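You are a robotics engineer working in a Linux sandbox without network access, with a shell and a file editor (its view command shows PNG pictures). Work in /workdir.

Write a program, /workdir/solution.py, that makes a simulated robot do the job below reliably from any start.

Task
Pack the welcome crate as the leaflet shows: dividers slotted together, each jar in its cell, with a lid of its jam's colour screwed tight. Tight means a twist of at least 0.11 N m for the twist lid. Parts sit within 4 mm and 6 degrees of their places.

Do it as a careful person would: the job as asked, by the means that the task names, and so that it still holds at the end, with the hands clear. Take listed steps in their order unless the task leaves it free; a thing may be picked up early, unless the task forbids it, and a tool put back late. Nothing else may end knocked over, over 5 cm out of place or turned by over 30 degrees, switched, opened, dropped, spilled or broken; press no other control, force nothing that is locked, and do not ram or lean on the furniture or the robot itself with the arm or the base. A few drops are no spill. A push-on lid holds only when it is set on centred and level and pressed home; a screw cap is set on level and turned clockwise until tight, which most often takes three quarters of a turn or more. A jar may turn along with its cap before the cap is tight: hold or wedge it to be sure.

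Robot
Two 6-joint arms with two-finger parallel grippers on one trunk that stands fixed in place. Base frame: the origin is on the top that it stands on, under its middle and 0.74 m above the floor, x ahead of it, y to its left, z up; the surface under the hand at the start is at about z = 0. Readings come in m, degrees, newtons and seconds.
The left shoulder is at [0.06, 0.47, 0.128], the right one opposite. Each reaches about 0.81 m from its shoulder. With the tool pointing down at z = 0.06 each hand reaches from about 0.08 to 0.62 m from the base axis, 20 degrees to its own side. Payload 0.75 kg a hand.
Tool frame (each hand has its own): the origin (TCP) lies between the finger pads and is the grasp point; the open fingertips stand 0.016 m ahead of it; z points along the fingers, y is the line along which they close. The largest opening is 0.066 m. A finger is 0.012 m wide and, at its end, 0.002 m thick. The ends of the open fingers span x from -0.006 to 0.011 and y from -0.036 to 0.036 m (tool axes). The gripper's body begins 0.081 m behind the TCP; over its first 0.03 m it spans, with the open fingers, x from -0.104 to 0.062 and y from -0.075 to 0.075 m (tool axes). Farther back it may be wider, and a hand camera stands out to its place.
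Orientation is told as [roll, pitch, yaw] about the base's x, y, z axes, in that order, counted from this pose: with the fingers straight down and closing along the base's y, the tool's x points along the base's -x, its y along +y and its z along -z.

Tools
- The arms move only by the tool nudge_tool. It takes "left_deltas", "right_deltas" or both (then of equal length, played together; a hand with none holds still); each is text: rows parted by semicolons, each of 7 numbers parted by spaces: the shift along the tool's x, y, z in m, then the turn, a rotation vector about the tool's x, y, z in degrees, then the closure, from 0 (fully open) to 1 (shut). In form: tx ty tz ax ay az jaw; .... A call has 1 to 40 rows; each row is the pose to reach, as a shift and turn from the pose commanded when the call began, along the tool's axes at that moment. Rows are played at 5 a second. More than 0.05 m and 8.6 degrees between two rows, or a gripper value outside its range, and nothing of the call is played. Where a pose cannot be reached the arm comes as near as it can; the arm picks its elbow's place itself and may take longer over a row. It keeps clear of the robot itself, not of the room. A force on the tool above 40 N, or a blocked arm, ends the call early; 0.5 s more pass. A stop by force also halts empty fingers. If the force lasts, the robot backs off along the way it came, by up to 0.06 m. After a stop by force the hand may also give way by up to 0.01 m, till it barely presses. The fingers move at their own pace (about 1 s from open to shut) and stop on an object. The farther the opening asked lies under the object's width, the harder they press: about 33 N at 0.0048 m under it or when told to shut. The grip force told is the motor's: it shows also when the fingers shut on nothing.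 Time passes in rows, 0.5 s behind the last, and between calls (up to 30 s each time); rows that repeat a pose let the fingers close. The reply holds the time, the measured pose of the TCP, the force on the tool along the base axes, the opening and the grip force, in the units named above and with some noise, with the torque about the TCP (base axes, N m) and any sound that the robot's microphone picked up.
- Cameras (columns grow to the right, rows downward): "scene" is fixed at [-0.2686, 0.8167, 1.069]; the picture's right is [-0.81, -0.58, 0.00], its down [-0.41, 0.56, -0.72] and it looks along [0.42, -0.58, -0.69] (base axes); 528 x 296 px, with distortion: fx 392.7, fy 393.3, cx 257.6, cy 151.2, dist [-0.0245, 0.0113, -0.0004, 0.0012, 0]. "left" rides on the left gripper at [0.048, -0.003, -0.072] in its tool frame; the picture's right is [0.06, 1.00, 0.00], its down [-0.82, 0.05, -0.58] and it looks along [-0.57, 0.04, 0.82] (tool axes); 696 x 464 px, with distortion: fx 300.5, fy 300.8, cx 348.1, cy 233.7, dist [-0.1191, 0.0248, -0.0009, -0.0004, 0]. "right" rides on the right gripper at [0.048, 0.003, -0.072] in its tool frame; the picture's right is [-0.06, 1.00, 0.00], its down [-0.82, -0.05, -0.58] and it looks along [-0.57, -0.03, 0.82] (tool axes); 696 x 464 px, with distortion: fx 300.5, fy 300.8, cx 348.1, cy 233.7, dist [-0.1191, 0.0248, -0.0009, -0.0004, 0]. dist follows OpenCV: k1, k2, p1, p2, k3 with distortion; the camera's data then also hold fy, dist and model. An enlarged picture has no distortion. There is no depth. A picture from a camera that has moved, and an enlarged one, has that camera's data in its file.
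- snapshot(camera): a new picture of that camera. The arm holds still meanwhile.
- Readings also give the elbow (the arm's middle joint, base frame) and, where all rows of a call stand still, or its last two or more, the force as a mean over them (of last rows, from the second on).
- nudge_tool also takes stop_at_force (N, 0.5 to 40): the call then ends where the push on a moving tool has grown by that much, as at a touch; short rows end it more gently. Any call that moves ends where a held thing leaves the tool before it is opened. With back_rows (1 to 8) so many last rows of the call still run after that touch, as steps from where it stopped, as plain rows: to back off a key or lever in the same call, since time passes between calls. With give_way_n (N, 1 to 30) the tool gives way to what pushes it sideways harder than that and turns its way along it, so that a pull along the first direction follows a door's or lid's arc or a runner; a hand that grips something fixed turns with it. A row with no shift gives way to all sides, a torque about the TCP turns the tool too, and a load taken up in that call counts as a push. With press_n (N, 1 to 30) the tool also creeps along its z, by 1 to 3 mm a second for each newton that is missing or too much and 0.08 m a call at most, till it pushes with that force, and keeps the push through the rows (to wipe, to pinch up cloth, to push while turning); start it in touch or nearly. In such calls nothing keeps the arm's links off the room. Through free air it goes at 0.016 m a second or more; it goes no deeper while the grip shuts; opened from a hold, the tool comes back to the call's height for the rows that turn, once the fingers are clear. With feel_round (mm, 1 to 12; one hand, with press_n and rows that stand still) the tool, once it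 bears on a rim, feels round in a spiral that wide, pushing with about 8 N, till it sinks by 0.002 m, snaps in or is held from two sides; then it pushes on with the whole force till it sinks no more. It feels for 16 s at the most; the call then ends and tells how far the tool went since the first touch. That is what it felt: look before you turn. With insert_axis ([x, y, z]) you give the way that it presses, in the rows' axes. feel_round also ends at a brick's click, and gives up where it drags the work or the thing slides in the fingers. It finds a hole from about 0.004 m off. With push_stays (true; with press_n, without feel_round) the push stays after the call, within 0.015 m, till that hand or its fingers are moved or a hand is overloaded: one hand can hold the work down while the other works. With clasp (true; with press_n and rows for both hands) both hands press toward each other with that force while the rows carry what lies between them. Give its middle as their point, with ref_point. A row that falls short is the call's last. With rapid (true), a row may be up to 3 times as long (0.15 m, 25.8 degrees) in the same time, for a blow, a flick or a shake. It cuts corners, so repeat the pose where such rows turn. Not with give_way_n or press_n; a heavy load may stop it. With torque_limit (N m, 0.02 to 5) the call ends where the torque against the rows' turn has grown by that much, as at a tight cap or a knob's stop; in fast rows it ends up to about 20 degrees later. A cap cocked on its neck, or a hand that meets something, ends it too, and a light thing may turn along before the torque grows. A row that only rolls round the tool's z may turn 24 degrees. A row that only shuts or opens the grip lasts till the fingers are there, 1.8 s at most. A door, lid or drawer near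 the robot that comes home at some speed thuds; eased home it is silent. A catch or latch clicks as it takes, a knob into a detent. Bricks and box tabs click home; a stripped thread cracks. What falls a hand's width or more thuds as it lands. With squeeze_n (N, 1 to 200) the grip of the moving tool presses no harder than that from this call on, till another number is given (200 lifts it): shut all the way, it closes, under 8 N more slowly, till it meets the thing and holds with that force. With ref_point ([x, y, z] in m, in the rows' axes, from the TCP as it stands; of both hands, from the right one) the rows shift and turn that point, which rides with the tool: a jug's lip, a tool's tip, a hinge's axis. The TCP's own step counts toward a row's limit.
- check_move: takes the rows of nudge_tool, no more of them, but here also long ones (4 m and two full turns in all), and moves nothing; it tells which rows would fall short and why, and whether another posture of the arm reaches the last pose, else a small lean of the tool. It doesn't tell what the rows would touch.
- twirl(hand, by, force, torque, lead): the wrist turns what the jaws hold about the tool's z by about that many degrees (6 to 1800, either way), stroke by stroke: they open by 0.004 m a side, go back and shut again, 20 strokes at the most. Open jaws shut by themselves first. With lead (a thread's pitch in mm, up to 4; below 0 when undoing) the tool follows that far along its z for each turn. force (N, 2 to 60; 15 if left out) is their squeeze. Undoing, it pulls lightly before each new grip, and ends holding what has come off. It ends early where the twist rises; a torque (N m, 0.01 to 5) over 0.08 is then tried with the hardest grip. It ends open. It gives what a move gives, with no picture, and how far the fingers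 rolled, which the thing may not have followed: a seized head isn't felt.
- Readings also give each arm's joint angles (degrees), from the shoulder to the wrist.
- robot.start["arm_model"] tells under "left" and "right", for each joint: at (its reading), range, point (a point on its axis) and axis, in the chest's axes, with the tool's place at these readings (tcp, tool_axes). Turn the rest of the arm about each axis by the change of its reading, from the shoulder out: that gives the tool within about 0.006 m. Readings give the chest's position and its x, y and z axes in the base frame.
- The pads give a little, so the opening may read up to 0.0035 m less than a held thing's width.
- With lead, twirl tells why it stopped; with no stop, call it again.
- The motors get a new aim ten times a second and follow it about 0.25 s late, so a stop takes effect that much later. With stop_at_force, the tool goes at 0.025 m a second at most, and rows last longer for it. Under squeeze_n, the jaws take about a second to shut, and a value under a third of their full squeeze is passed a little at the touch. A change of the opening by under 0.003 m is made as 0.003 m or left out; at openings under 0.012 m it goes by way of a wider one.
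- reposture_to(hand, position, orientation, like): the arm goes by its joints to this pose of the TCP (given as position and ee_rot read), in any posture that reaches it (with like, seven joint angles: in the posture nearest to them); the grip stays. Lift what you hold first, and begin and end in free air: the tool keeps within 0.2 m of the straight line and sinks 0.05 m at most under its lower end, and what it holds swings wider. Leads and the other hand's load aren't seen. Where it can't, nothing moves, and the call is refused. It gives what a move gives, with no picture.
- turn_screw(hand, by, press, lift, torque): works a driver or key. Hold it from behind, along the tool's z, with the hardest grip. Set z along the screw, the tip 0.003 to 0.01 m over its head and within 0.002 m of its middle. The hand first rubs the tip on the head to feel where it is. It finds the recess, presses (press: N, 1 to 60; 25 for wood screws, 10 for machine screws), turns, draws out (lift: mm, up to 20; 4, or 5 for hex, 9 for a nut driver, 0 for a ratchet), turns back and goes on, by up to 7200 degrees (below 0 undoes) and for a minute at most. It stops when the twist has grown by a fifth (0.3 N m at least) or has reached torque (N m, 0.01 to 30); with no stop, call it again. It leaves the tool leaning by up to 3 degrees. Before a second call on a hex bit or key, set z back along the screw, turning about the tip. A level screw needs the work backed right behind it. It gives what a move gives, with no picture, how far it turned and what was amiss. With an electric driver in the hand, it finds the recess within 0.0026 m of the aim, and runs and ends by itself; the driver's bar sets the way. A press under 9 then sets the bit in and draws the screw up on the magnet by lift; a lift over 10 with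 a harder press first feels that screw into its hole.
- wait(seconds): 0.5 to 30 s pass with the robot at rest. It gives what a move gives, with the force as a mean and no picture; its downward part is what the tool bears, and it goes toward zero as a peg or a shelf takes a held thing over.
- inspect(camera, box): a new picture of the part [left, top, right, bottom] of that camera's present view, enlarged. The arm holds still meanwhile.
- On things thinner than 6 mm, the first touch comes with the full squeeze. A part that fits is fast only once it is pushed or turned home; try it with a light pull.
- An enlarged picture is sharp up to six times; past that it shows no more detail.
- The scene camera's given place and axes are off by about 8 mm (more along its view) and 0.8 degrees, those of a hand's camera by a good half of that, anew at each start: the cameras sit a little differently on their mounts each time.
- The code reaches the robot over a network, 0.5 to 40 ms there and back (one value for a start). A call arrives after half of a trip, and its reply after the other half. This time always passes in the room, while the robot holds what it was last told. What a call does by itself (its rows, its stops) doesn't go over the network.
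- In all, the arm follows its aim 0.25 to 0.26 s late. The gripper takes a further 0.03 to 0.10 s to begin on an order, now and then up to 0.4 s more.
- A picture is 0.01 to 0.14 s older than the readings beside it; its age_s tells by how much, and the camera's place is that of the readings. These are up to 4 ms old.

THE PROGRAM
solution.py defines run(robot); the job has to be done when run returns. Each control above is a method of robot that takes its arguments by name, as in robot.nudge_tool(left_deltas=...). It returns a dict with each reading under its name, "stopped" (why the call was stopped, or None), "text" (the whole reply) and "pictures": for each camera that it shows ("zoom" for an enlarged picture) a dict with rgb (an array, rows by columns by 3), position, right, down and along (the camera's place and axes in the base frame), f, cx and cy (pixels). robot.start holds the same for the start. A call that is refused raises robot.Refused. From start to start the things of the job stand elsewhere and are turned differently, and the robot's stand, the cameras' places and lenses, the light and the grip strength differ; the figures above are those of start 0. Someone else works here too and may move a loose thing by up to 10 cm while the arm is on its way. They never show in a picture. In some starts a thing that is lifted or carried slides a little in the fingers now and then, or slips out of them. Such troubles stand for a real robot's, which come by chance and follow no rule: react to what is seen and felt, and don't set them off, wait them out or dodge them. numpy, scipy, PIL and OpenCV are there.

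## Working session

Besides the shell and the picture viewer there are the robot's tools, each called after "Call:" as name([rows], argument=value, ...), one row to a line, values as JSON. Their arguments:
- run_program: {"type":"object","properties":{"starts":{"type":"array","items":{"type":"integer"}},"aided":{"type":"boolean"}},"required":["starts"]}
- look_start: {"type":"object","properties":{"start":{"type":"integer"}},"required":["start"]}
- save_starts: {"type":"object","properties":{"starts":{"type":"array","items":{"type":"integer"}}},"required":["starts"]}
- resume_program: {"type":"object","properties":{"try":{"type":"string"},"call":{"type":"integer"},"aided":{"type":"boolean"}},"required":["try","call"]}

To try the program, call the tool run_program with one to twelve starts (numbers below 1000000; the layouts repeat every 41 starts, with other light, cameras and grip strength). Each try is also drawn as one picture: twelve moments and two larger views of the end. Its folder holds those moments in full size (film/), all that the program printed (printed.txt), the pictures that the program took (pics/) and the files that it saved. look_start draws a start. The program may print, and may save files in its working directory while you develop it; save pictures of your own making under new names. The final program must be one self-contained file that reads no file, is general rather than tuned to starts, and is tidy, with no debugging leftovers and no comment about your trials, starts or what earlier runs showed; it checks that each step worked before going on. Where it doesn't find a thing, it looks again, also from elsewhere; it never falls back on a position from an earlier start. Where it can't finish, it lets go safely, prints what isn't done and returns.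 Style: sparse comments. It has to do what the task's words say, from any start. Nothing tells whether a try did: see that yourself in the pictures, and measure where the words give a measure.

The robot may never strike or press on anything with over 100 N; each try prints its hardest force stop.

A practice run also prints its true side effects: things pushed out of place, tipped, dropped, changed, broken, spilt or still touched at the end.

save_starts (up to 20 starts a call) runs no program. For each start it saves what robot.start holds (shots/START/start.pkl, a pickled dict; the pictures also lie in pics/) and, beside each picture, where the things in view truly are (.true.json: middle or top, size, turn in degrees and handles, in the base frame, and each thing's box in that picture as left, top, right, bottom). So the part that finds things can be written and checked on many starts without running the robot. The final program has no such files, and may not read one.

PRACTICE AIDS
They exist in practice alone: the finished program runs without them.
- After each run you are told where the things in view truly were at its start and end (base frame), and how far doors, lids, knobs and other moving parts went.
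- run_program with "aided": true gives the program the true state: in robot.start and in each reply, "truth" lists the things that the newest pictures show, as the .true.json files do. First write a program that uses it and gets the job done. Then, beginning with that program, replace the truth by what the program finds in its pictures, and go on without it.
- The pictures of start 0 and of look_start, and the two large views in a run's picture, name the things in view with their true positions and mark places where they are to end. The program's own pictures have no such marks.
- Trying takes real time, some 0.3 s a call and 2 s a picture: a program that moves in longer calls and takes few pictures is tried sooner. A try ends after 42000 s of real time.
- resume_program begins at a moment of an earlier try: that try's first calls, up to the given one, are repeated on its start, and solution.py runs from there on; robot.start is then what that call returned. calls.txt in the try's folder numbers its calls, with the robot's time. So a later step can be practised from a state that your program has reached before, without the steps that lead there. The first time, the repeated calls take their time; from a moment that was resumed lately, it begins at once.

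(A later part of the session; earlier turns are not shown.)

```bash
cd /workdir && cat src/40_finding* src/50_world* src/55_room*
```

```text
# ---------------------------------------------------------------- finding things

STANDING = np.array([10 * MM, 10 * MM, 6 * MM, 2 * DEG, 2 * DEG, 6 * DEG])
SIGHTING_FLOOR = np.array([.25 * MM] * 3 + [.12 * DEG] * 3 + [0.4])
PIXEL_NOISE = 0.7


class Sighting:
    """A shape fitted to the edges of one picture, starting from a guess with some spread."""

    def __init__(self, view, shape, guess, spread, reach, start=None, clear=None):
        self.shape, self.arm, self.q = shape, view.arm, view.q
        self.pose = guess if start is None else start
        self.seen, self.agrees, self.doubt = 0.0, 0.0, spread
        scale = view.focal[0] / norm(guess[:3, 3] - view.eye)
        reach = max(reach * scale, 3)
        mask = view.open if clear is None else view.open & clear
        for reach in [*np.geomspace(reach, 2.5, int(np.log2(reach)) + 1), 2.5]:
            if not self.find_edges(view, reach, mask):
                self.agrees = 0.0
                return
            for _ in range(3):
                J, miss = self.misses(view)
                weight = 1 / (1 + (miss / max(0.6, reach / 4)) ** 2) / PIXEL_NOISE ** 2
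                pull = difference(self.pose, guess) / spread ** 2
                normal = J.T @ (J * weight[:, None]) + np.diag(spread ** -2.0)
                self.pose = nudged(self.pose, -np.linalg.solve(normal, J.T @ (weight * miss) + pull))
        J, miss = self.misses(view)
        self.agrees = np.sum(np.abs(miss) < max(1.0, 0.5 * MM * scale)) / self.tried
        self.doubt = np.sqrt(np.diag(np.linalg.inv(normal)))
        self.relative = inverse(view.camera) @ self.pose
        R = np.linalg.qr(np.c_[J, np.ones(len(J)), miss] * np.sqrt(weight)[:, None], "r")[:7]
        noise = np.linalg.cholesky(np.eye(7) + R[:, :7] * SIGHTING_FLOOR ** 2 @ R[:, :7].T)
        R = np.linalg.solve(noise, R)
        self.gain, self.rest = R[:, :6], R[:, 7]

    def find_edges(self, view, reach, mask):
        points, along, out = self.shape.sharp_outline(apply(inverse(self.pose), view.eye))
        if len(points) < 10:
            return False
        at, ahead, outside = (view.pixels(apply(self.pose, points + d * 1e-4)) for d in (0, along, out))
        tangent = unit(ahead - at)
        normal = tangent[:, ::-1] * [-1, 1]
        normal *= np.sign((normal * (outside - at)).sum(1))[:, None]
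        steps = np.arange(-reach - 1, reach + 1.01, 0.5)
        lines = at[:, None] + normal[:, None] * steps[:, None]
        visible = view.at(mask, lines) > 0
        profile = sum(view.contrast(self.shape.edge, lines + tangent[:, None] * d) for d in (-1.2, 0, 1.2)) / 3
        fall = (profile[:, :-4] - profile[:, 4:]) * (visible[:, :-4] & visible[:, 4:])
        steps = steps[2:-2]
        best = np.clip((fall * (1 - 0.4 * (steps / reach) ** 2)).argmax(1), 1, len(steps) - 2)
        rows = np.arange(len(at))
        a, b, c = (fall[rows, best + k] for k in (-1, 0, 1))
        offset = steps[best] + 0.25 * np.clip((c - a) / np.maximum(2 * b - a - c, 1e-6), -2, 2)
        shown = visible[rows, best] & visible[rows, best + 4] & visible[:, len(steps) // 2 + 2]
        self.tried, self.seen = shown.sum(), shown.mean()
        if self.tried < 10:
            return False
        good = shown & (b > max(4, 0.25 * np.median(b[shown])))
        self.points, self.normal = points[good], normal[good]
        self.edges = (at + normal * offset[:, None])[good]
        return good.sum() >= 10

    def misses(self, view):
        """How far the outline lies outside the edges found, and how that follows the pose."""
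        points = apply(self.pose, self.points)
        at = view.pixels(points + np.r_[[np.zeros(3)], np.eye(3) * 1e-5][:, None])
        miss = ((at - self.edges) * self.normal).sum(-1)
        slope = (miss[1:] - miss[0]).T / 1e-5
        return np.c_[slope, np.cross(points - self.pose[:3, 3], slope)], miss[0]

    def covers(self, view, point):
        eye, point = apply(inverse(self.pose), [view.eye, point])
        return np.isfinite(through_box(eye, point, self.shape.low, self.shape.high))


def match(view, shape, centre, radius, yaws):
    """The best place of a standing shape near centre, by the colours on both sides of its outline."""
    inner, outer = int(shape.size / shape.grain), int((shape.size + radius) / shape.grain)
    y, x = np.mgrid[-outer:outer + 1, -outer:outer + 1] * shape.grain
    pixels = view.pixels(np.stack([x + centre[0], y + centre[1], 0 * x + shape.level], -1))
    shown = view.at(view.open, pixels) > 0
    maps = [np.where(shown, view.likeness(name, pixels), 0.3).astype(np.float32)
            for name in (shape.colour, shape.ground)]
    best = 0.0, flat(*centre[:2])
    for yaw in yaws:
        eye = apply(inverse(flat(*centre[:2], yaw)), view.eye)
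        points, _, out = shape.outline(eye)
        if len(points) < 10:
            continue
        on, off = (level_with(eye, p, shape.level) @ rz(yaw).T for p in (points, points + out * MM))
        score = 1
        for image, depths in zip(maps, (-np.array(shape.inward), np.array(shape.outward))):
            spots = (on + (off - on) * depths[:, None, None]).reshape(-1, 3) / shape.grain
            spots = np.clip(np.round(spots).astype(int) + inner, 0, 2 * inner)
            kernel = np.zeros((2 * inner + 1,) * 2, np.float32)
            np.add.at(kernel, (spots[:, 1], spots[:, 0]), 1 / len(spots))
            score = score * cv2.matchTemplate(image, kernel, cv2.TM_CCORR)
        _, top, _, spot = cv2.minMaxLoc(score)
        if top > best[0]:
            best = top, flat(*(centre[:2] + (np.array(spot) - outer + inner) * shape.grain), yaw)
    return best


def in_range(view, point, farthest=0.52, steepest=58 * DEG):
    d = view.eye - point
    return (norm(d) < farthest) & (d[..., 2] > norm(d) * np.cos(steepest))


def round_patches(view, shape):
    """The middles of patches that have a round thing's colour and about its size."""
    depth = cv2.distanceTransform((view.likeness(shape.colour) > 0.5) * view.open, cv2.DIST_L2, 5)
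    rows, columns = np.nonzero((depth > 4) & (depth >= cv2.dilate(depth, np.ones((15, 15)))))
    found = []
    if len(rows):
        for point, radius in zip(view.on_plane(np.c_[columns, rows], shape.level), depth[rows, columns]):
            radius *= (point - view.eye) @ view.camera[:3, 2] / view.focal[0]
            if 6 * MM < radius < 36 * MM and in_range(view, point) and all(norm(point - p) > 12 * MM for p in found):
                found.append(point)
    return found


def large_patches(view, shape):
    mask = cv2.morphologyEx((view.likeness(shape.colour) > 0.5) * view.open, cv2.MORPH_CLOSE, np.ones((21, 21)))
    _, _, stats, middles = cv2.connectedComponentsWithStats(mask)
    found = []
    for area, point in zip(stats[1:, 4], view.on_plane(middles, shape.level)[1:]):
        area = area * ((point - view.eye) @ view.camera[:3, 2] / view.focal[0]) ** 2
        if area > (shape.size / 5) ** 2 and in_range(view, point, 0.58, 62 * DEG):
            found.append(point)
    return found


def on_table(view, T, radius):
    around = apply(flat(*T[:2, 3]), ring(radius, 0)[0])
    shown = view.shows(around)
    return shown.sum() > 8 and view.likeness("table", view.pixels(around))[shown].mean() > 0.3


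def sight(view, shape, known=()):
    """Every thing of this shape that the picture shows on the table, besides the known sightings."""
    found = []
    for point in large_patches(view, shape) if shape.period else round_patches(view, shape):
        if any(s.covers(view, point) for s in known):
            continue
        if shape.period:
            score, T = match(view, shape, point, 0.075, np.arange(0, shape.period, 7.5 * DEG))
            if score > 0.3:
                score, T = match(view, shape, T[:2, 3], 0.02, yaw_of(T) + np.arange(-6, 7, 2) * DEG)
        else:
            score, T = match(view, shape, point, 0.012, [0])
        if score < shape.least or not on_table(view, T, shape.size * 0.9 if shape.period else 0.045):
            continue
        sighting = Sighting(view, shape, T, STANDING, 3 * shape.grain)
        sighting.score = score
        if sighting.agrees > 0.65 and sighting.seen > 0.5 and shape.confirmed(view, sighting.pose):
            found.append(sighting)
    found.sort(key=lambda s: -s.score * s.agrees)
    return [s for k, s in enumerate(found) if all(apart(s.pose, t.pose) > 0.04 for t in found[:k])]


def sight_all(view, shapes):
    found = []
    for shape in shapes:
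        found += sight(view, shape, found)
    return found


# ---------------------------------------------------------------- the table's things

class Thing:
    """Something that stands on the table, with the sightings of it at this place."""

    def __init__(self, shape, T):
        self.shape, self.pose, self.sightings = shape, flat(*T[:2, 3], yaw_of(T)), []
        self.kind, self.colour = shape.kind, shape.colour

    @property
    def place(self):
        return self.pose[:3, 3]

    def like(self, T):
        """A sighted pose, set level and turned to this thing's side of its symmetry."""
        return flat(*T[:2, 3], yaw_of(self.pose) - self.miss(T)[5])

    def miss(self, T):
        """The twist from a sighted pose to this thing's, as far as its symmetry lets one tell."""
        extra = yaw_of(T) - yaw_of(self.pose)
        extra -= wrap(extra, self.shape.period) if self.shape.period else 0
        return difference(self.pose @ flat(0, 0, extra), T)


class World:
    """Keeps the things' places and the arms' calibrations in agreement with all sightings."""

    def __init__(self, arms):
        self.arms, self.things, self.former, self.fingers = arms, [], [], []
        self.slopes = {}

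    def of(self, kind, colour=None):
        return [t for t in self.things if t.kind == kind and colour in (None, t.colour)]

    def add(self, sighting, gate):
        near = [t for t in self.of(sighting.shape.kind, sighting.shape.colour)
                if norm(t.miss(sighting.pose) * [1, 1, 0, 0, 0, 0.1]) < gate]
        if not near:
            near = [Thing(sighting.shape, sighting.pose)]
            self.things += near
        thing = min(near, key=lambda t: apart(t.pose, sighting.pose))
        thing.sightings.append(sighting)
        return thing

    def retire(self, thing):
        """The thing has left its place; what was seen of it still calibrates the arms."""
        self.things.remove(thing)
        self.former.append(thing)

    def move(self, thing, T):
        self.former.append(copy(thing))
        thing.pose, thing.sightings = T, []

    def adjust(self, rounds=2):
        things = [t for t in self.things + self.former if t.sightings]
        size = len(CALIBRATION_SPREAD)
        block = {arm: np.arange(size) + k * size for k, arm in enumerate(self.arms)}
        slopes = self.slopes
        for number in range(rounds):
            prior = np.r_[np.tile(CALIBRATION_SPREAD, len(self.arms)), np.ones(3 * len(things))] ** -2.0
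            normal = np.diag(prior)
            pull = prior * np.r_[np.concatenate([a.calibration for a in self.arms]), np.zeros(3 * len(things))]
            softness = 4.0 * 3 ** (rounds - 1 - number)

            def include(sighting, miss, J, columns):
                rest = sighting.gain @ miss + sighting.rest
                sighting.error = norm(rest)
                weight = 1 / (1 + rest @ rest / softness ** 2)
                J = sighting.gain @ J
                normal[np.ix_(columns, columns)] += weight * J.T @ J
                pull[columns] += weight * J.T @ rest

            def carried(slope, lever):
                return -np.r_[slope[:3] + np.cross(slope[3:].T, lever).T, slope[3:]]

            cameras = {}
            for k, thing in enumerate(things):
                own = len(self.arms) * size + 3 * k + np.arange(3)
                for s in thing.sightings:
                    key = s.arm, s.q.tobytes()
                    if key not in cameras:
                        cameras[key] = s.arm.camera_at(s.q)
                    if key not in slopes:
                        slopes[key] = s.arm.camera_slope(s.q)
                    T = cameras[key] @ s.relative
                    J = np.c_[carried(slopes[key], T[:3, 3] - cameras[key][:3, 3]),
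                              np.eye(6)[:, [0, 1, 5]] * [1, 1, thing.shape.period > 0]]
                    include(s, thing.miss(T), J, np.r_[block[s.arm], own])
            for s in self.fingers:
                camera = s.arm.camera_on_hand()
                T = camera @ s.relative
                include(s, difference(np.eye(4), T), carried(np.eye(6), T[:3, 3] - camera[:3, 3]),
                        block[s.arm][MOUNT])
            step = -np.linalg.solve(normal, pull)
            for arm in self.arms:
                arm.calibration = arm.calibration + step[block[arm]]
            for thing, (x, y, yaw) in zip(things, step[len(self.arms) * size:].reshape(-1, 3)):
                thing.pose = nudged(thing.pose, np.array([x, y, 0, 0, 0, yaw]))

    def see_fingers(self, arm, views):
        """Place the camera on the hand by the fingers, which stay dark in all pictures."""
        view = View(dict(views[0].picture, rgb=np.max([v.rgb for v in views], 0)))
        view.arm, view.q, view.camera = arm, None, arm.camera_on_hand()
        spread = np.array([5 * MM] * 3 + [0.5 * DEG] * 3)
        tries = [Sighting(view, Fingers(), np.eye(4), spread, 5 * MM, start=pose(np.array([x, y, 0]) * MM))
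                 for x, y in product((-6, 0, 6), repeat=2)]
        best = max(tries, key=lambda s: s.agrees)
        if best.agrees > 0.7:
            self.fingers.append(best)
        return best.agrees > 0.7


# ---------------------------------------------------------------- free space

CELL = 5 * MM
GRID = np.stack([*np.mgrid[-0.2:0.95:CELL, -0.8:0.8:CELL], np.zeros((230, 320))], -1)
LEAFLET_HALF, LEAFLET_HEIGHT, LEAFLET_SLOPE = np.array([0.097, 0.21]), 0.265, 26 * DEG
WELL_SEEN = 0.48, 50 * DEG
POLE_RADIUS, PLATE_RADIUS, BASE_RADIUS = 0.05, 0.1, 0.06


def hand_points(opening):
    """Points that cover the fingers, the camera and the body, in the tool frame."""
    sections = finger_sections(opening)
    sections = np.concatenate([sections, (sections[:, 1:] + sections[:, :-1]) / 2], 1)
    middles = (sections[:, :, :2] + sections[:, :, 2:]) / 2
    blocks = (((26, -24, -95), (70, 24, -58)), ((-104, -32, -135), (62, 32, -83)),
              ((-30, -75, -125), (30, 75, -81)), ((-45, -45, -230), (45, 45, -135)))
    return np.concatenate([sections.reshape(-1, 3), middles.reshape(-1, 3)] + [
        np.r_[corners(low, high), box_edges(low, high, 25)[0]] * MM for low, high in blocks])


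def outside(excess):
    """Signed distance from how far a point lies beyond each pair of faces."""
    return norm(np.maximum(excess, 0)) + np.minimum(excess.max(-1), 0)


def from_cylinder(points, centre, radius, height):
    return outside(np.stack([norm(points[..., :2] - centre[:2]) - radius, points[..., 2] - height], -1))


def from_block(points, T, half, height):
    return outside(np.abs(apply(inverse(T), points)) - np.r_[half, height])


def from_thing(points, thing):
    if thing.kind == "crate":
        gaps = [from_cylinder(points, apply(thing.pose, (*cell, 0)), JAR_RADIUS, FLOOR + JAR_HEIGHT + 4 * MM)
                for cell in thing.shape.jars]
        return np.min(gaps + [from_block(points, thing.pose, CRATE_HALF, CRATE_HEIGHT)], 0)
    if thing.kind == "rack":
        gaps = [from_block(points, thing.pose @ flat(0, slot * RACK_PITCH), (length / 2, THICK / 2), CRATE_HEIGHT)
                for slot, length in thing.shape.holds.items()]
        return np.min(gaps + [from_block(points, thing.pose, (0.042, 0.057), RACK_TOP)], 0)
    if thing.kind == "jar":
        return np.minimum(from_cylinder(points, thing.place, JAR_RADIUS, 0.052),
                          from_cylinder(points, thing.place, LID_RADIUS, JAR_HEIGHT + 3 * MM))
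    return from_cylinder(points, thing.place, LID_RADIUS, LID_HEIGHT)


class Room:
    """Where the table is bare, and how near points come to what stands on it."""

    def __init__(self, world):
        self.world, self.leaflet = world, None
        self.bare = np.zeros(GRID.shape[:2], np.float32)
        self.unseen = np.ones(GRID.shape[:2])

    def take_in(self, view):
        pixels = view.pixels(GRID)
        shown = (view.at(view.clear, pixels) > 0) & in_range(view, GRID, 0.75, 68 * DEG)
        self.bare = np.maximum(self.bare, view.likeness("table", pixels) * shown)
        self.unseen[shown & in_range(view, GRID, *WELL_SEEN)] *= 0.3

    def forget(self, place, radius, urgency):
        near = norm(GRID[..., :2] - place[:2]) < radius
        self.bare[near], self.unseen[near] = 0, urgency

    def worth_a_look(self):
        """For each spot in reach, how much reason there is to search it."""
        stretch = np.min([norm(GRID - arm.shoulder * [1, 1, 0]) for arm in self.world.arms], 0)
        free = (stretch < 0.75) & (GRID[..., 0] > 0) & (self.gaps(GRID + EZ * 5 * MM) > 0.012)
        return self.unseen * free * cv2.blur(1 - self.bare, (5, 5)) ** 2

    def find_leaflet(self):
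        """The leaflet faces the robot; its foot is a wide notch in the bare table."""
        half = 52
        x, y = np.mgrid[-half:half + 1, -half:half + 1] * CELL
        best = 0.0
        for yaw in np.arange(-30, 31, 1.5) * DEG:
            local = np.stack([x, y], -1) @ rz(yaw)[:2, :2]
            depth = (np.abs(local) - LEAFLET_HALF).max(-1)
            front = (local[..., 0] < 0.02) * 1.0
            inner, outer = (front * (depth * side > 0) * (depth * side < 0.02) for side in (-1, 1))
            score = (cv2.filter2D(1 - self.bare, -1, inner / inner.sum())
                     * cv2.filter2D(self.bare, -1, outer / outer.sum()))
            if score.max() > best:
                best, T = score.max(), flat(*GRID.reshape(-1, 3)[score.argmax(), :2], yaw)
        self.leaflet = T if best > 0.55 else None

    def from_robot(self, points):
        gaps = [from_cylinder(points, np.zeros(2), POLE_RADIUS, 1.0)]
        for arm in self.world.arms:
            gaps += [from_cylinder(points, arm.shoulder, PLATE_RADIUS, 0.02),
                     from_cylinder(points, arm.shoulder, BASE_RADIUS, 0.17)]
        return np.min(gaps, 0)

    def from_leaflet(self, points):
        if self.leaflet is None:
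            return 0.54 + points[..., 2] / 2 - points[..., 0]
        x, y, z = np.moveaxis(apply(inverse(self.leaflet), points), -1, 0)
        face = z * np.sin(LEAFLET_SLOPE) - (x + LEAFLET_HALF[0]) * np.cos(LEAFLET_SLOPE)
        wedge = outside(np.stack([face, np.abs(y) - LEAFLET_HALF[1], z - LEAFLET_HEIGHT], -1))
        return np.minimum(wedge, LEAFLET_HALF[0] + 0.03 - x) - 8 * MM

    def gaps(self, points, ignore=()):
        """Each point's distance from everything but the table, true up to a hand's breadth."""
        low, high = (pick(points.reshape(-1, 3), 0)[:2] for pick in (np.min, np.max))
        near = [t for t in self.world.things if t not in ignore
                and norm(np.clip(t.place[:2], low, high) - t.place[:2]) < t.shape.size + 0.08]
        return np.min([self.from_robot(points), self.from_leaflet(points)]
                      + [from_thing(points, t) for t in near], 0)
```

```bash
cd /workdir && cat src/60_worker* src/65_plan*
```

```text
# ---------------------------------------------------------------- moving and looking

TRAVEL_HEIGHT, OVERVIEW_HEIGHT = 0.175, 0.2
# Postures of the right arm, mirrored for the left: heading, reach, roll, lean, height.
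PARK = (10, .28, 0, 0, .26)
SURVEY = ((10, .25, -110, 0, .28), (20, .33, -45, 12, .3), (45, .36, 0, 8, .3), (60, .36, 35, 0, .26),
          (45, .38, 80, 0, .3), (45, .3, 150, 0, .3))
SEARCH = list(product(range(-45, 91, 15), (.24, .36, .48), range(-150, 151, 50), (0, 18), (.25,)))
NEARBY = np.array([8 * MM, 8 * MM, 1 * MM, 0.2 * DEG, 0.2 * DEG, 4 * DEG])


def posture(arm, heading, reach, roll, lean, height):
    place = arm.shoulder * [1, 1, 0] + rz(arm.side * heading * DEG) @ [reach, 0, height]
    return pose(place, hand_down(arm.side * (heading + roll) * DEG, lean * DEG))


def within_reach(arm, T):
    """T, drawn toward the shoulder as far as it takes to reach it."""
    inward = -rz(arm.heading(T[:3, 3]))[:, 0]
    for step in np.arange(0, 0.25, 0.003):
        if arm.slack(backed(T, HAND)[:3, 3] + inward * step) > 2 * MM:
            return shifted(T, inward * step)
    return T


def rising(arm, T, height):
    return [within_reach(arm, P) for P in line(T, raised(T, max(height, 0)), 0.02)]


class Worker:
    """Moves one hand at a time over the table and keeps track of what its camera sees."""

    def __init__(self, robot):
        self.link = Link(robot)
        self.arms = [Arm(self.link, name) for name in ("left", "right")]
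        self.world = World(self.arms)
        self.room = Room(self.world)
        self.contents, self.stock = Crate(), Rack()
        self.parked, self.sample_view = set(), {}

    @property
    def crate(self):
        return self.only("crate")

    def only(self, kind):
        if not self.world.of(kind):
            raise Trouble(f"the {kind} is not in sight")
        return max(self.world.of(kind), key=lambda t: len(t.sightings))

    def shapes(self):
        shapes = [self.contents] + [kind(jam) for kind in (Jar, Lid) for jam in JAMS]
        return shapes + [self.stock] * bool(self.stock.holds)

    def gap(self, poses, points, ignore=()):
        return self.room.gaps(np.concatenate([apply(T, points) for T in poses]), ignore).min()

    def route(self, arm, goal):
        """A way to goal: up, across clear of everything, and down."""
        start = arm.hand
        if apart(start, goal) < 0.012 and norm(difference(goal, start)[3:]) < 8 * DEG:
            return line(start, goal)
        up, down = (rising(arm, T, TRAVEL_HEIGHT - T[2, 3]) for T in (start, goal))
        first, last = up[-1], down[-1]
        points = np.r_[hand_points(arm.width), arm.carried]

        def inner(T):
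            place = arm.shoulder * [1, 1, 0] + rz(arm.heading(T[:3, 3])) @ [0.3, 0, 0.22]
            return pose(place, T[:3, :3] if len(arm.carried) else hand_down(yaw_and_swing(T[:3, :3])[0]))

        needed = min(0.025, self.gap([first, last], points) - 2 * MM)
        for stops in ([first, last], [first, inner(first), last], [first, inner(last), last],
                      [first, inner(first), inner(last), last]):
            across = [within_reach(arm, T) for a, b in zip(stops, stops[1:]) for T in arm.arc(a, b)]
            if min(map(arm.margin, across)) > -DEG and self.gap(across, points) > needed:
                break
        return up + across + down[-2::-1] + [goal]

    def make_way_for(self, arm):
        for other in self.arms:
            if other is not arm:
                self.park(other)

    def travel(self, arm, goal):
        self.make_way_for(arm)
        self.parked.discard(arm)
        self.go(arm, goal)

    def go(self, arm, goal):
        for _ in range(3):
            if arm.adrift:
                arm.follow(rising(arm, arm.hand, 0.16 - arm.hand[2, 3]))
                arm.resync()
            if arm.follow(self.route(arm, goal)) and norm(difference(goal, arm.hand)[:3]) < 0.012:
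                return
            arm.adrift = True
        raise Trouble(f"the {arm.name} arm could not get to {np.round(goal[:3, 3], 2)}")

    def park(self, arm):
        if arm not in self.parked:
            self.go(arm, posture(arm, *PARK))
            arm.resync()
            self.parked.add(arm)

    def picture(self, arm):
        """A picture taken with the arm at rest."""
        for _ in range(4):
            before = arm.hand
            self.link.call("wait", seconds=0.5)
            if norm(difference(arm.hand, before) * [1, 1, 1, .2, .2, .2]) < 0.5 * MM:
                break
        return View(self.link.call("snapshot", camera=arm.name)["pictures"][arm.name], arm)

    def survey(self):
        views = []
        for arm in self.arms:
            arm.resync()
            self.park(arm)
        for arm in self.arms:
            for entry in SURVEY:
                self.travel(arm, posture(arm, *entry))
                views.append(self.picture(arm))
            self.sample_view[arm] = views[-1]
            if not self.world.see_fingers(arm, views[-len(SURVEY):]):
                print(f"The {arm.name} camera shows its fingers badly.")
        self.world.adjust()
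        for gate, rounds in ((0.065, 5), (0.025, 4)):
            self.world.things, self.world.slopes = [], {}
            for view in views:
                view.refresh()
                for sighting in sight_all(view, self.shapes()):
                    self.world.add(sighting, gate)
            self.world.adjust(rounds)
        for view in views:
            view.refresh()
            self.room.take_in(view)
        self.room.find_leaflet()

    def search(self, satisfied):
        """Look where the table is least known, until satisfied."""
        for number in range(24):
            if satisfied():
                return
            if number == 12:
                self.room.forget(np.zeros(2), np.inf, 1)
            worth = cv2.blur(self.room.worth_a_look(), (3, 3))[::3, ::3]
            spots, worth = GRID[::3, ::3][worth > 1e-3] + EZ * 0.02, worth[worth > 1e-3]
            options = []
            for arm, entry in product(self.arms, SEARCH) if len(spots) else ():
                T = posture(arm, *entry)
                if arm.margin(T) > 3 * DEG:
                    view = self.sample_view[arm].moved_to(T)
                    options.append((worth[view.shows(spots) & in_range(view, spots, *WELL_SEEN)].sum(), arm, T))
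            for _, arm, T in sorted(options, key=lambda option: -option[0]):
                if self.gap([T], hand_points(OPEN)) > 0.04:
                    arm.jaw = 0.0
                    self.travel(arm, T)
                    self.notice(self.picture(arm))
                    note("search", arm.name, T[:3, 3], _)  #D
                    break

    def notice(self, view, apart_from=None):
        """Take in the jars and lids that the picture shows, and forget those that are gone."""
        self.room.take_in(view)
        shapes = [shape for shape in self.shapes() if not (shape.period and self.world.of(shape.kind))]
        for sighting in sight_all(view, shapes):
            place = sighting.pose[:3, 3]
            if (view.shows([place + EZ * sighting.shape.level], view.clear)[0]
                    and self.room.from_leaflet(place) > -0.01
                    and all(from_thing(place, crate) > 0 for crate in self.world.of("crate"))
                    and (apart_from is None or apart(sighting.pose, apart_from.pose) > 0.02)):
                self.world.add(sighting, 0.015)
        for thing in self.world.things[:]:
            spots = apply(thing.pose, ring(0.012, thing.shape.level, 12)[0])
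            if (not thing.shape.period and thing is not apart_from and in_range(view, thing.place, *WELL_SEEN)
                    and view.shows(spots, view.clear).all()
                    and view.likeness("table", view.pixels(spots)).min() > 0.8):
                self.lose(thing)
        self.world.adjust(1)

    def lose(self, thing):
        note("LOST", thing.kind, thing.colour, thing.place)  #D
        self.world.retire(thing)
        self.room.forget(thing.place, 0.15, 30)

    def unhidden(self, view, thing):
        """The part of the picture in which nothing known stands before the thing."""
        mask = view.clear.copy()
        jars = [t.pose for t in self.world.of("jar") if t is not thing]
        if thing.kind == "crate":
            jars += [thing.pose @ flat(*cell, 0, FLOOR) for cell in self.contents.jars]
        for T in jars if thing.shape.period else ():
            outline = apply(T, np.r_[ring(0.029, 0.04, 16)[0], ring(0.029, 0.07, 16)[0]])
            if ((outline - view.eye) @ view.camera[:3, 2]).min() > 0.02:
                view.fill(mask, outline, 0)
        return mask

    def measure(self, view, thing, guess=None):
        """Where the picture shows a known thing, or None."""
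        guess = thing.pose if guess is None else guess
        clear = self.unhidden(view, thing)
        sighting = Sighting(view, thing.shape, guess, NEARBY, 9 * MM, clear=clear)
        if sighting.agrees < 0.65:
            note("poor fit", thing.kind, sighting.agrees, sighting.seen)  #D
            others = [t for t in self.world.of(thing.kind) if t is not thing]
            found = [s.pose for s in sight(view, thing.shape) if apart(s.pose, guess) < 0.14
                     and all(apart(s.pose, t.pose) > 0.02 for t in others)]
            if not found:
                return None
            guess = thing.like(min(found, key=lambda T: apart(T, guess)))
            sighting = Sighting(view, thing.shape, guess, NEARBY, 4 * MM, clear=clear)
            if sighting.agrees < 0.65:
                return None
        miss = thing.miss(sighting.pose)
        note("measure", thing.kind, "%.2f %.2f" % (sighting.agrees, sighting.seen), miss[:3] * 1e3, miss[5] / DEG, "doubt", sighting.doubt[[0, 1, 5]] * [1e3, 1e3, 57])  #D
        if norm(miss[:2]) > 5 * MM or abs(miss[5]) > 2 * DEG:
            self.world.move(thing, thing.like(sighting.pose))
        thing.sightings.append(sighting)
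        self.world.adjust(1)
        view.refresh()
        return thing.like(view.camera @ sighting.relative)

    def overview_poses(self, arm, thing):
        """Poses that put a whole end or side of the thing at the top of the picture, best first."""
        swing = turn(yaw_and_swing(arm.hand[:3, :3])[1]) if len(arm.carried) else np.eye(3)
        options = []
        for quarter in range(4):
            yaw = yaw_of(thing.pose) + quarter * np.pi / 2
            R = rz(yaw) @ swing @ DOWN
            edge = thing.place - rz(yaw)[:, 0] * thing.shape.high[quarter % 2] + EZ * thing.shape.level
            spot = edge - R @ [0.042, 0, 0]
            wanted = pose(spot + R[:, 2] * (OVERVIEW_HEIGHT - spot[2]) / R[2, 2], R)
            T = within_reach(arm, wanted)
            if arm.margin(T) > 0 and self.gap([T], np.r_[hand_points(arm.width), arm.carried]) > 0.02:
                options.append((apart(T, wanted) * 25 + abs(arm.joints_for(T)[5]) / 2 - quarter % 2, T))
        return [T for _, T in sorted(options, key=lambda option: option[0])]

    def overview(self, arm, thing):
        """Look at the whole thing from above: the picture and where it shows the thing."""
        for _ in range(2):
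            before = thing.pose
            for T in self.overview_poses(arm, thing)[:3]:
                self.travel(arm, T)
                view = self.picture(arm)
                found = self.measure(view, thing)
                if found is not None:
                    break
            else:
                self.lose(thing)
                raise Trouble(f"the {thing.kind} is no longer where it was")
            if apart(found, before) < 0.03:
                break
        return view, found


# ---------------------------------------------------------------- choosing grasps and places

CELLS = {jam: [(column * PITCH, side * PITCH / 2) for side in (1, -1)] for column, jam in zip((-1, 0, 1), JAMS)}
DIVIDER_PLACES = ((LONG, flat(0, 0, 0, FLOOR)), (SHORT, flat(-PITCH / 2, 0, np.pi / 2, FLOOR)),
                  (SHORT, flat(PITCH / 2, 0, np.pi / 2, FLOOR)))
PINCH = 12 * MM
YAWS = np.arange(0, 360, 15) * DEG
RELAY_COST = 9


class Grasp:
    """A way to take a thing: the arm, and its hand's pose in the thing's frame."""

    def __init__(self, arm, point, yaw, lean, opening, pad=2 * MM):
        R = hand_down(yaw, lean * DEG)
        self.arm, self.lean, self.opening = arm, lean, opening
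        self.local = pose(point - R @ [pad, 0, PINCH], R)
        self.cost = abs(lean) / 5


def in_slot(slot):
    return flat(0, slot * RACK_PITCH, 0, RACK_FLOOR)


def bulk(shape):
    """Points that cover a thing, in its own frame."""
    if shape.period:
        return np.r_[corners(shape.low, shape.high), box_edges(shape.low, shape.high, 0.012)[0]]
    return np.r_[ring(JAR_RADIUS, 0, 16)[0], ring(JAR_RADIUS, shape.high[2], 16)[0]]


def wrist_over(point, height):
    return np.asarray(point) * [1, 1, 0] + EZ * (height + HAND)


def strain(slack):
    """The cost of working with so little of the arm's reach to spare."""
    return 1000 * (slack < 4 * MM) + 3 * np.clip(1 - slack / 0.04, 0, 1)


class Planner(Worker):
    """Chooses among the ways to take, carry and set down things."""

    hold = None

    def free_arms(self):
        return [arm for arm in self.arms if not arm.held_width]

    def rate(self, arm, T, points, ignore, rise):
        """The cost of having the hand at T and rising from there; inf if it cannot."""
        margin = min(arm.margin(T), arm.margin(raised(T, rise)))
        if margin < DEG or apply(T, points)[:, 2].min() < -0.5 * MM:
            return np.inf
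        gap = self.gap([T, raised(T, 0.03)], points, ignore)
        if gap < 1.5 * MM:
            return np.inf
        return max(12 - gap / MM, 0) + max(2 - margin / (10 * DEG), 0) + abs(arm.joints_for(T)[5]) / 2

    def allowed(self, arm, poses):
        """Near the robot's own body, ask it whether the hand may go through these poses."""
        points = np.concatenate([apply(T, hand_points(OPEN)) for T in poses])
        if self.room.from_robot(points).min() > 0.05:
            return True
        self.make_way_for(arm)
        return arm.may_follow(self.route(arm, poses[0]) + poses)

    def rated(self, grasps, T, thing, rise):
        for grasp in grasps:
            grasp.cost += self.rate(grasp.arm, T @ grasp.local, hand_points(grasp.opening), [thing], rise)
        return sorted((g for g in grasps if np.isfinite(g.cost)), key=lambda g: g.cost)

    def divider_grasps(self, slot):
        rack, grasps = self.only("rack"), []
        for arm, yaw, lean, side in product(self.free_arms(), (0, np.pi), (0, 10, -10, 20, -20), (1, -1)):
            for along in (0, 0.048) if self.stock.holds[slot] == LONG else (0.029 if lean else 0.022,):
                grasps.append(Grasp(arm, np.array([side * along, 0, 0.018 + abs(lean) * 0.12 * MM]), yaw, lean, 0.026))
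                grasps[-1].cost += along * 80
        return self.rated(grasps, rack.pose @ in_slot(slot), rack, 0.045)

    def round_grasps(self, thing):
        height, pad, leans = (0.0615, 2 * MM, 30) if thing.kind == "jar" else (0.0095, 0.5 * MM, 40)
        grasps = [Grasp(arm, EZ * height, yaw, lean, 0.062, pad)
                  for arm, yaw, lean in product(self.free_arms(), YAWS, range(-leans, leans + 1, 10))]
        return self.rated(grasps, thing.pose, thing, 0.025)

    def placements(self, grasp, shape, T, ignore, rise):
        """The poses for a held thing at T that its symmetry allows, best first."""
        points = np.r_[hand_points(0.054 if not shape.period else 0.022), apply(inverse(grasp.local), bulk(shape))]
        poses = [T @ flat(0, 0, yaw) for yaw in ((0, np.pi) if shape.period else YAWS)]
        costs = [self.rate(grasp.arm, raised(P @ grasp.local, 3 * MM), points, ignore, rise) for P in poses]
        return [poses[k] for k in np.argsort(costs) if np.isfinite(costs[k])]

    def placement(self, grasp, shape, T, ignore, rise):
        for P in self.placements(grasp, shape, T, ignore, rise)[:6]:
            if self.allowed(grasp.arm, [raised(P @ grasp.local, rise), P @ grasp.local]):
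                return P
        raise Trouble(f"the {grasp.arm.name} arm cannot get the {shape.kind} to its place")

    def free_rolls(self, arm, point):
        """The widest range of the wrist's roll that is clear with the hand upright at point."""
        rolls = np.arange(-156, 157, 12) * DEG
        points = hand_points(0.054)
        free = [np.isfinite(self.rate(arm, T, points, self.world.of("crate"), 0.018))
                and self.room.from_robot(apply(T, points)).min() > 0.012
                for T in (rolled_to(arm, point, roll) for roll in rolls)]
        edges = np.flatnonzero(np.diff(np.r_[0, free, 0])).reshape(-1, 2)
        first, last = max(edges, key=lambda edge: edge[1] - edge[0], default=(0, 1))
        return rolls[first], rolls[last - 1]

    def goes_straight(self, grasp, shape, cell):
        """Whether a jar or lid taken this way can be brought to its cell without a new grip."""
        T = self.crate.pose @ flat(*cell, 0, FLOOR)
        if shape.kind == "jar":
            return bool(self.placements(grasp, shape, T, [self.crate], 0.05))
        return not grasp.lean and np.diff(self.free_rolls(grasp.arm, T[:3, 3] + EZ * 0.083))[0] > 60 * DEG

    def spare_place(self, grasp, shape, takers, ignore=()):
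        """A roomy spot of bare table for a held thing, from which one of the takers can have it."""
        spots = GRID[::2, ::2][cv2.blur(self.room.bare, (15, 15))[::2, ::2] > 0.7]
        room = self.room.gaps(spots + EZ * 0.01, ignore)
        body = np.minimum(self.room.from_robot(spots + EZ * 0.1), self.room.from_leaflet(spots + EZ * 0.1))
        spare = np.max([arm.slack(wrist_over(spots, shape.high[2] + 0.04)) for arm in takers], 0)
        own = grasp.arm.slack(wrist_over(spots, shape.high[2] + 0.04)) + abs(grasp.lean) * 3 * MM
        cost = (strain(spare) + strain(own) + np.maximum(0.075 - room, 0) * 200 + np.maximum(0.12 - body, 0) * 100
                + norm(spots - self.crate.place) * 5 + 1000 * (room < 0.042))
        for k in np.argsort(cost)[:40:4]:
            if cost[k] < 1000 and self.placements(grasp, shape, flat(*spots[k, :2]), ignore, 0.025):
                return flat(*spots[k, :2]), cost[k]
        return None, np.inf

    def takers(self, cell):
        wrist = wrist_over(apply(self.crate.pose, (*cell, 0)), 0.105)
        best = max(arm.slack(wrist) for arm in self.arms)
        return [arm for arm in self.arms if arm.slack(wrist) >= min(best, 0.015)]

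    def plan_round(self, thing, cell):
        """The best grasp of a jar or lid, and whether it has to be handed on over the table."""
        detours, options = {}, []
        for grasp in self.round_grasps(thing):
            key = grasp.arm, grasp.lean
            if key not in detours:
                detours[key] = 0 if self.goes_straight(grasp, thing.shape, cell) else (
                    RELAY_COST + self.spare_place(grasp, thing.shape, self.takers(cell), [thing])[1])
            options.append((grasp.cost + detours[key], grasp, detours[key] > 0))
        for cost, grasp, relay in sorted(options, key=lambda option: option[0])[:30]:
            T = thing.pose @ grasp.local
            if np.isfinite(cost) and self.allowed(grasp.arm, [backed(T, 0.06), T]):
                return grasp, relay
        raise Trouble(f"no hand can get at the {thing.colour} {thing.kind}")

    def pairing_costs(self, crates, kind, jam):
        """For each way to share out these things to their cells, its cost at each pose of the crate."""
        cells = [cell for cell in CELLS[jam] if cell not in getattr(self.contents, kind + "s")]
        things = (self.world.of(kind, jam) + [None] * 2)[:max(len(cells), len(self.world.of(kind, jam)))]
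        lean = 0.05 * (kind == "jar")

        def cost(thing, cell):
            wrists = wrist_over(crates[:, :3] @ (*cell, 0, 1), 0.11 + lean / 2)
            return np.min([strain(arm.slack(wrists) + lean) + RELAY_COST * (
                thing is not None and arm.slack(wrist_over(thing.place, 0.05 + lean)) + lean < 0)
                for arm in self.arms], 0)

        return {pairs: sum((cost(*pair) for pair in pairs), np.zeros(len(crates)))
                for pairs in (tuple(zip(order, cells)) for order in permutations(things))}

    def staging_costs(self, crates):
        """What the rest of the job would cost with the crate at each of these poses."""
        total = 4 * np.clip(np.sin(np.arctan2(crates[:, 1, 0], crates[:, 0, 0])) * 4, 0, 1)
        for kind, jam in product(("jar", "lid"), JAMS):
            total = total + np.min(list(self.pairing_costs(crates, kind, jam).values()), 0)
        for cell in (cell for cells in CELLS.values() for cell in cells if cell not in self.contents.lids):
            from_pole = norm((crates[:, :2] @ (*cell, 0, 1)))
            total = total + 1000 * (from_pole < 0.14) + np.clip(0.19 - from_pole, 0, 1) * 400
        choices = [[self.hold]] if self.hold and self.hold.shape.kind == "divider" else []
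        choices += [self.divider_grasps(slot) for slot in sorted(self.stock.holds, reverse=True)]
        for grasps, (_, place) in zip(choices, DIVIDER_PLACES[len(self.contents.dividers):]):
            wrists = [(g, backed(raised(place @ flat(0, 0, yaw) @ g.local, 0.075), HAND)[:, 3])
                      for g in grasps for yaw in (0, np.pi)]
            if wrists:
                total = total + np.min([g.cost + strain(g.arm.slack(crates[:, :3] @ w)) for g, w in wrists], 0)
        return total

    def wall_grasps(self):
        walls = [((x, np.sign(y) * (CRATE_HALF[1] - WALL / 2)), 0, (x, y)) for x, y in sum(CELLS.values(), [])]
        walls += [((np.sign(x) * (CRATE_HALF[0] - WALL / 2), y), np.pi / 2, (x, y)) for _, _, (x, y) in walls if x]
        grasps = [Grasp(arm, np.r_[point, 0.028], yaw + flip, lean, 0.03)
                  for arm, (point, yaw, cell), flip, lean in product(self.free_arms(), walls, (0, np.pi), (0, 15, -15))
                  if cell not in self.contents.jars]
        for grasp in grasps:
            grasp.cost += norm(grasp.local[:2, 3]) * 40
        return self.rated(grasps, self.crate.pose, self.crate, 0.03)

    def plan_drag(self):
        """A grasp and a way to slide the crate to a better place, or None if it is best left."""
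        crate = self.crate
        shifts = np.array(list(product(*[np.arange(-0.2, 0.201, 0.01)] * 2, np.arange(-90, 91, 15) * DEG)))
        crates = np.array([flat(*crate.place[:2] + shift[:2], yaw_of(crate.pose) + shift[2]) for shift in shifts])
        costs = self.staging_costs(np.r_[crates, [crate.pose]])
        costs, staying = costs[:-1] + 12 + 40 * norm(shifts[:, :2]) + 3 * np.abs(shifts[:, 2]), costs[-1]
        outline = bulk(crate.shape)
        needed = min(0.02, self.gap([crate.pose], outline, [crate]) - 3 * MM)
        grasps = self.wall_grasps()
        for k in np.argsort(costs)[:np.sum(costs < staying)]:
            if self.gap([crates[k]], outline, [crate]) < needed:
                continue
            way = line(crate.pose, crates[k], 0.008)
            if self.gap(way, outline, [crate]) < needed / 2:
                continue
            for grasp in grasps:
                hands = [T @ grasp.local for T in way]
                if (all(grasp.arm.margin(T) > 2 * DEG for T in [raised(hands[-1], 0.03)] + hands)
                        and self.gap(hands, hand_points(grasp.opening), [crate]) > 0.01
                        and self.allowed(grasp.arm, [crate.pose @ grasp.local] + hands)):
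                    return grasp, crates[k]
        return None


def rolled_to(arm, point, roll):
    """The upright hand at point, with about this roll of the wrist."""
    return pose(point, hand_down(arm.heading(point) - roll))
```

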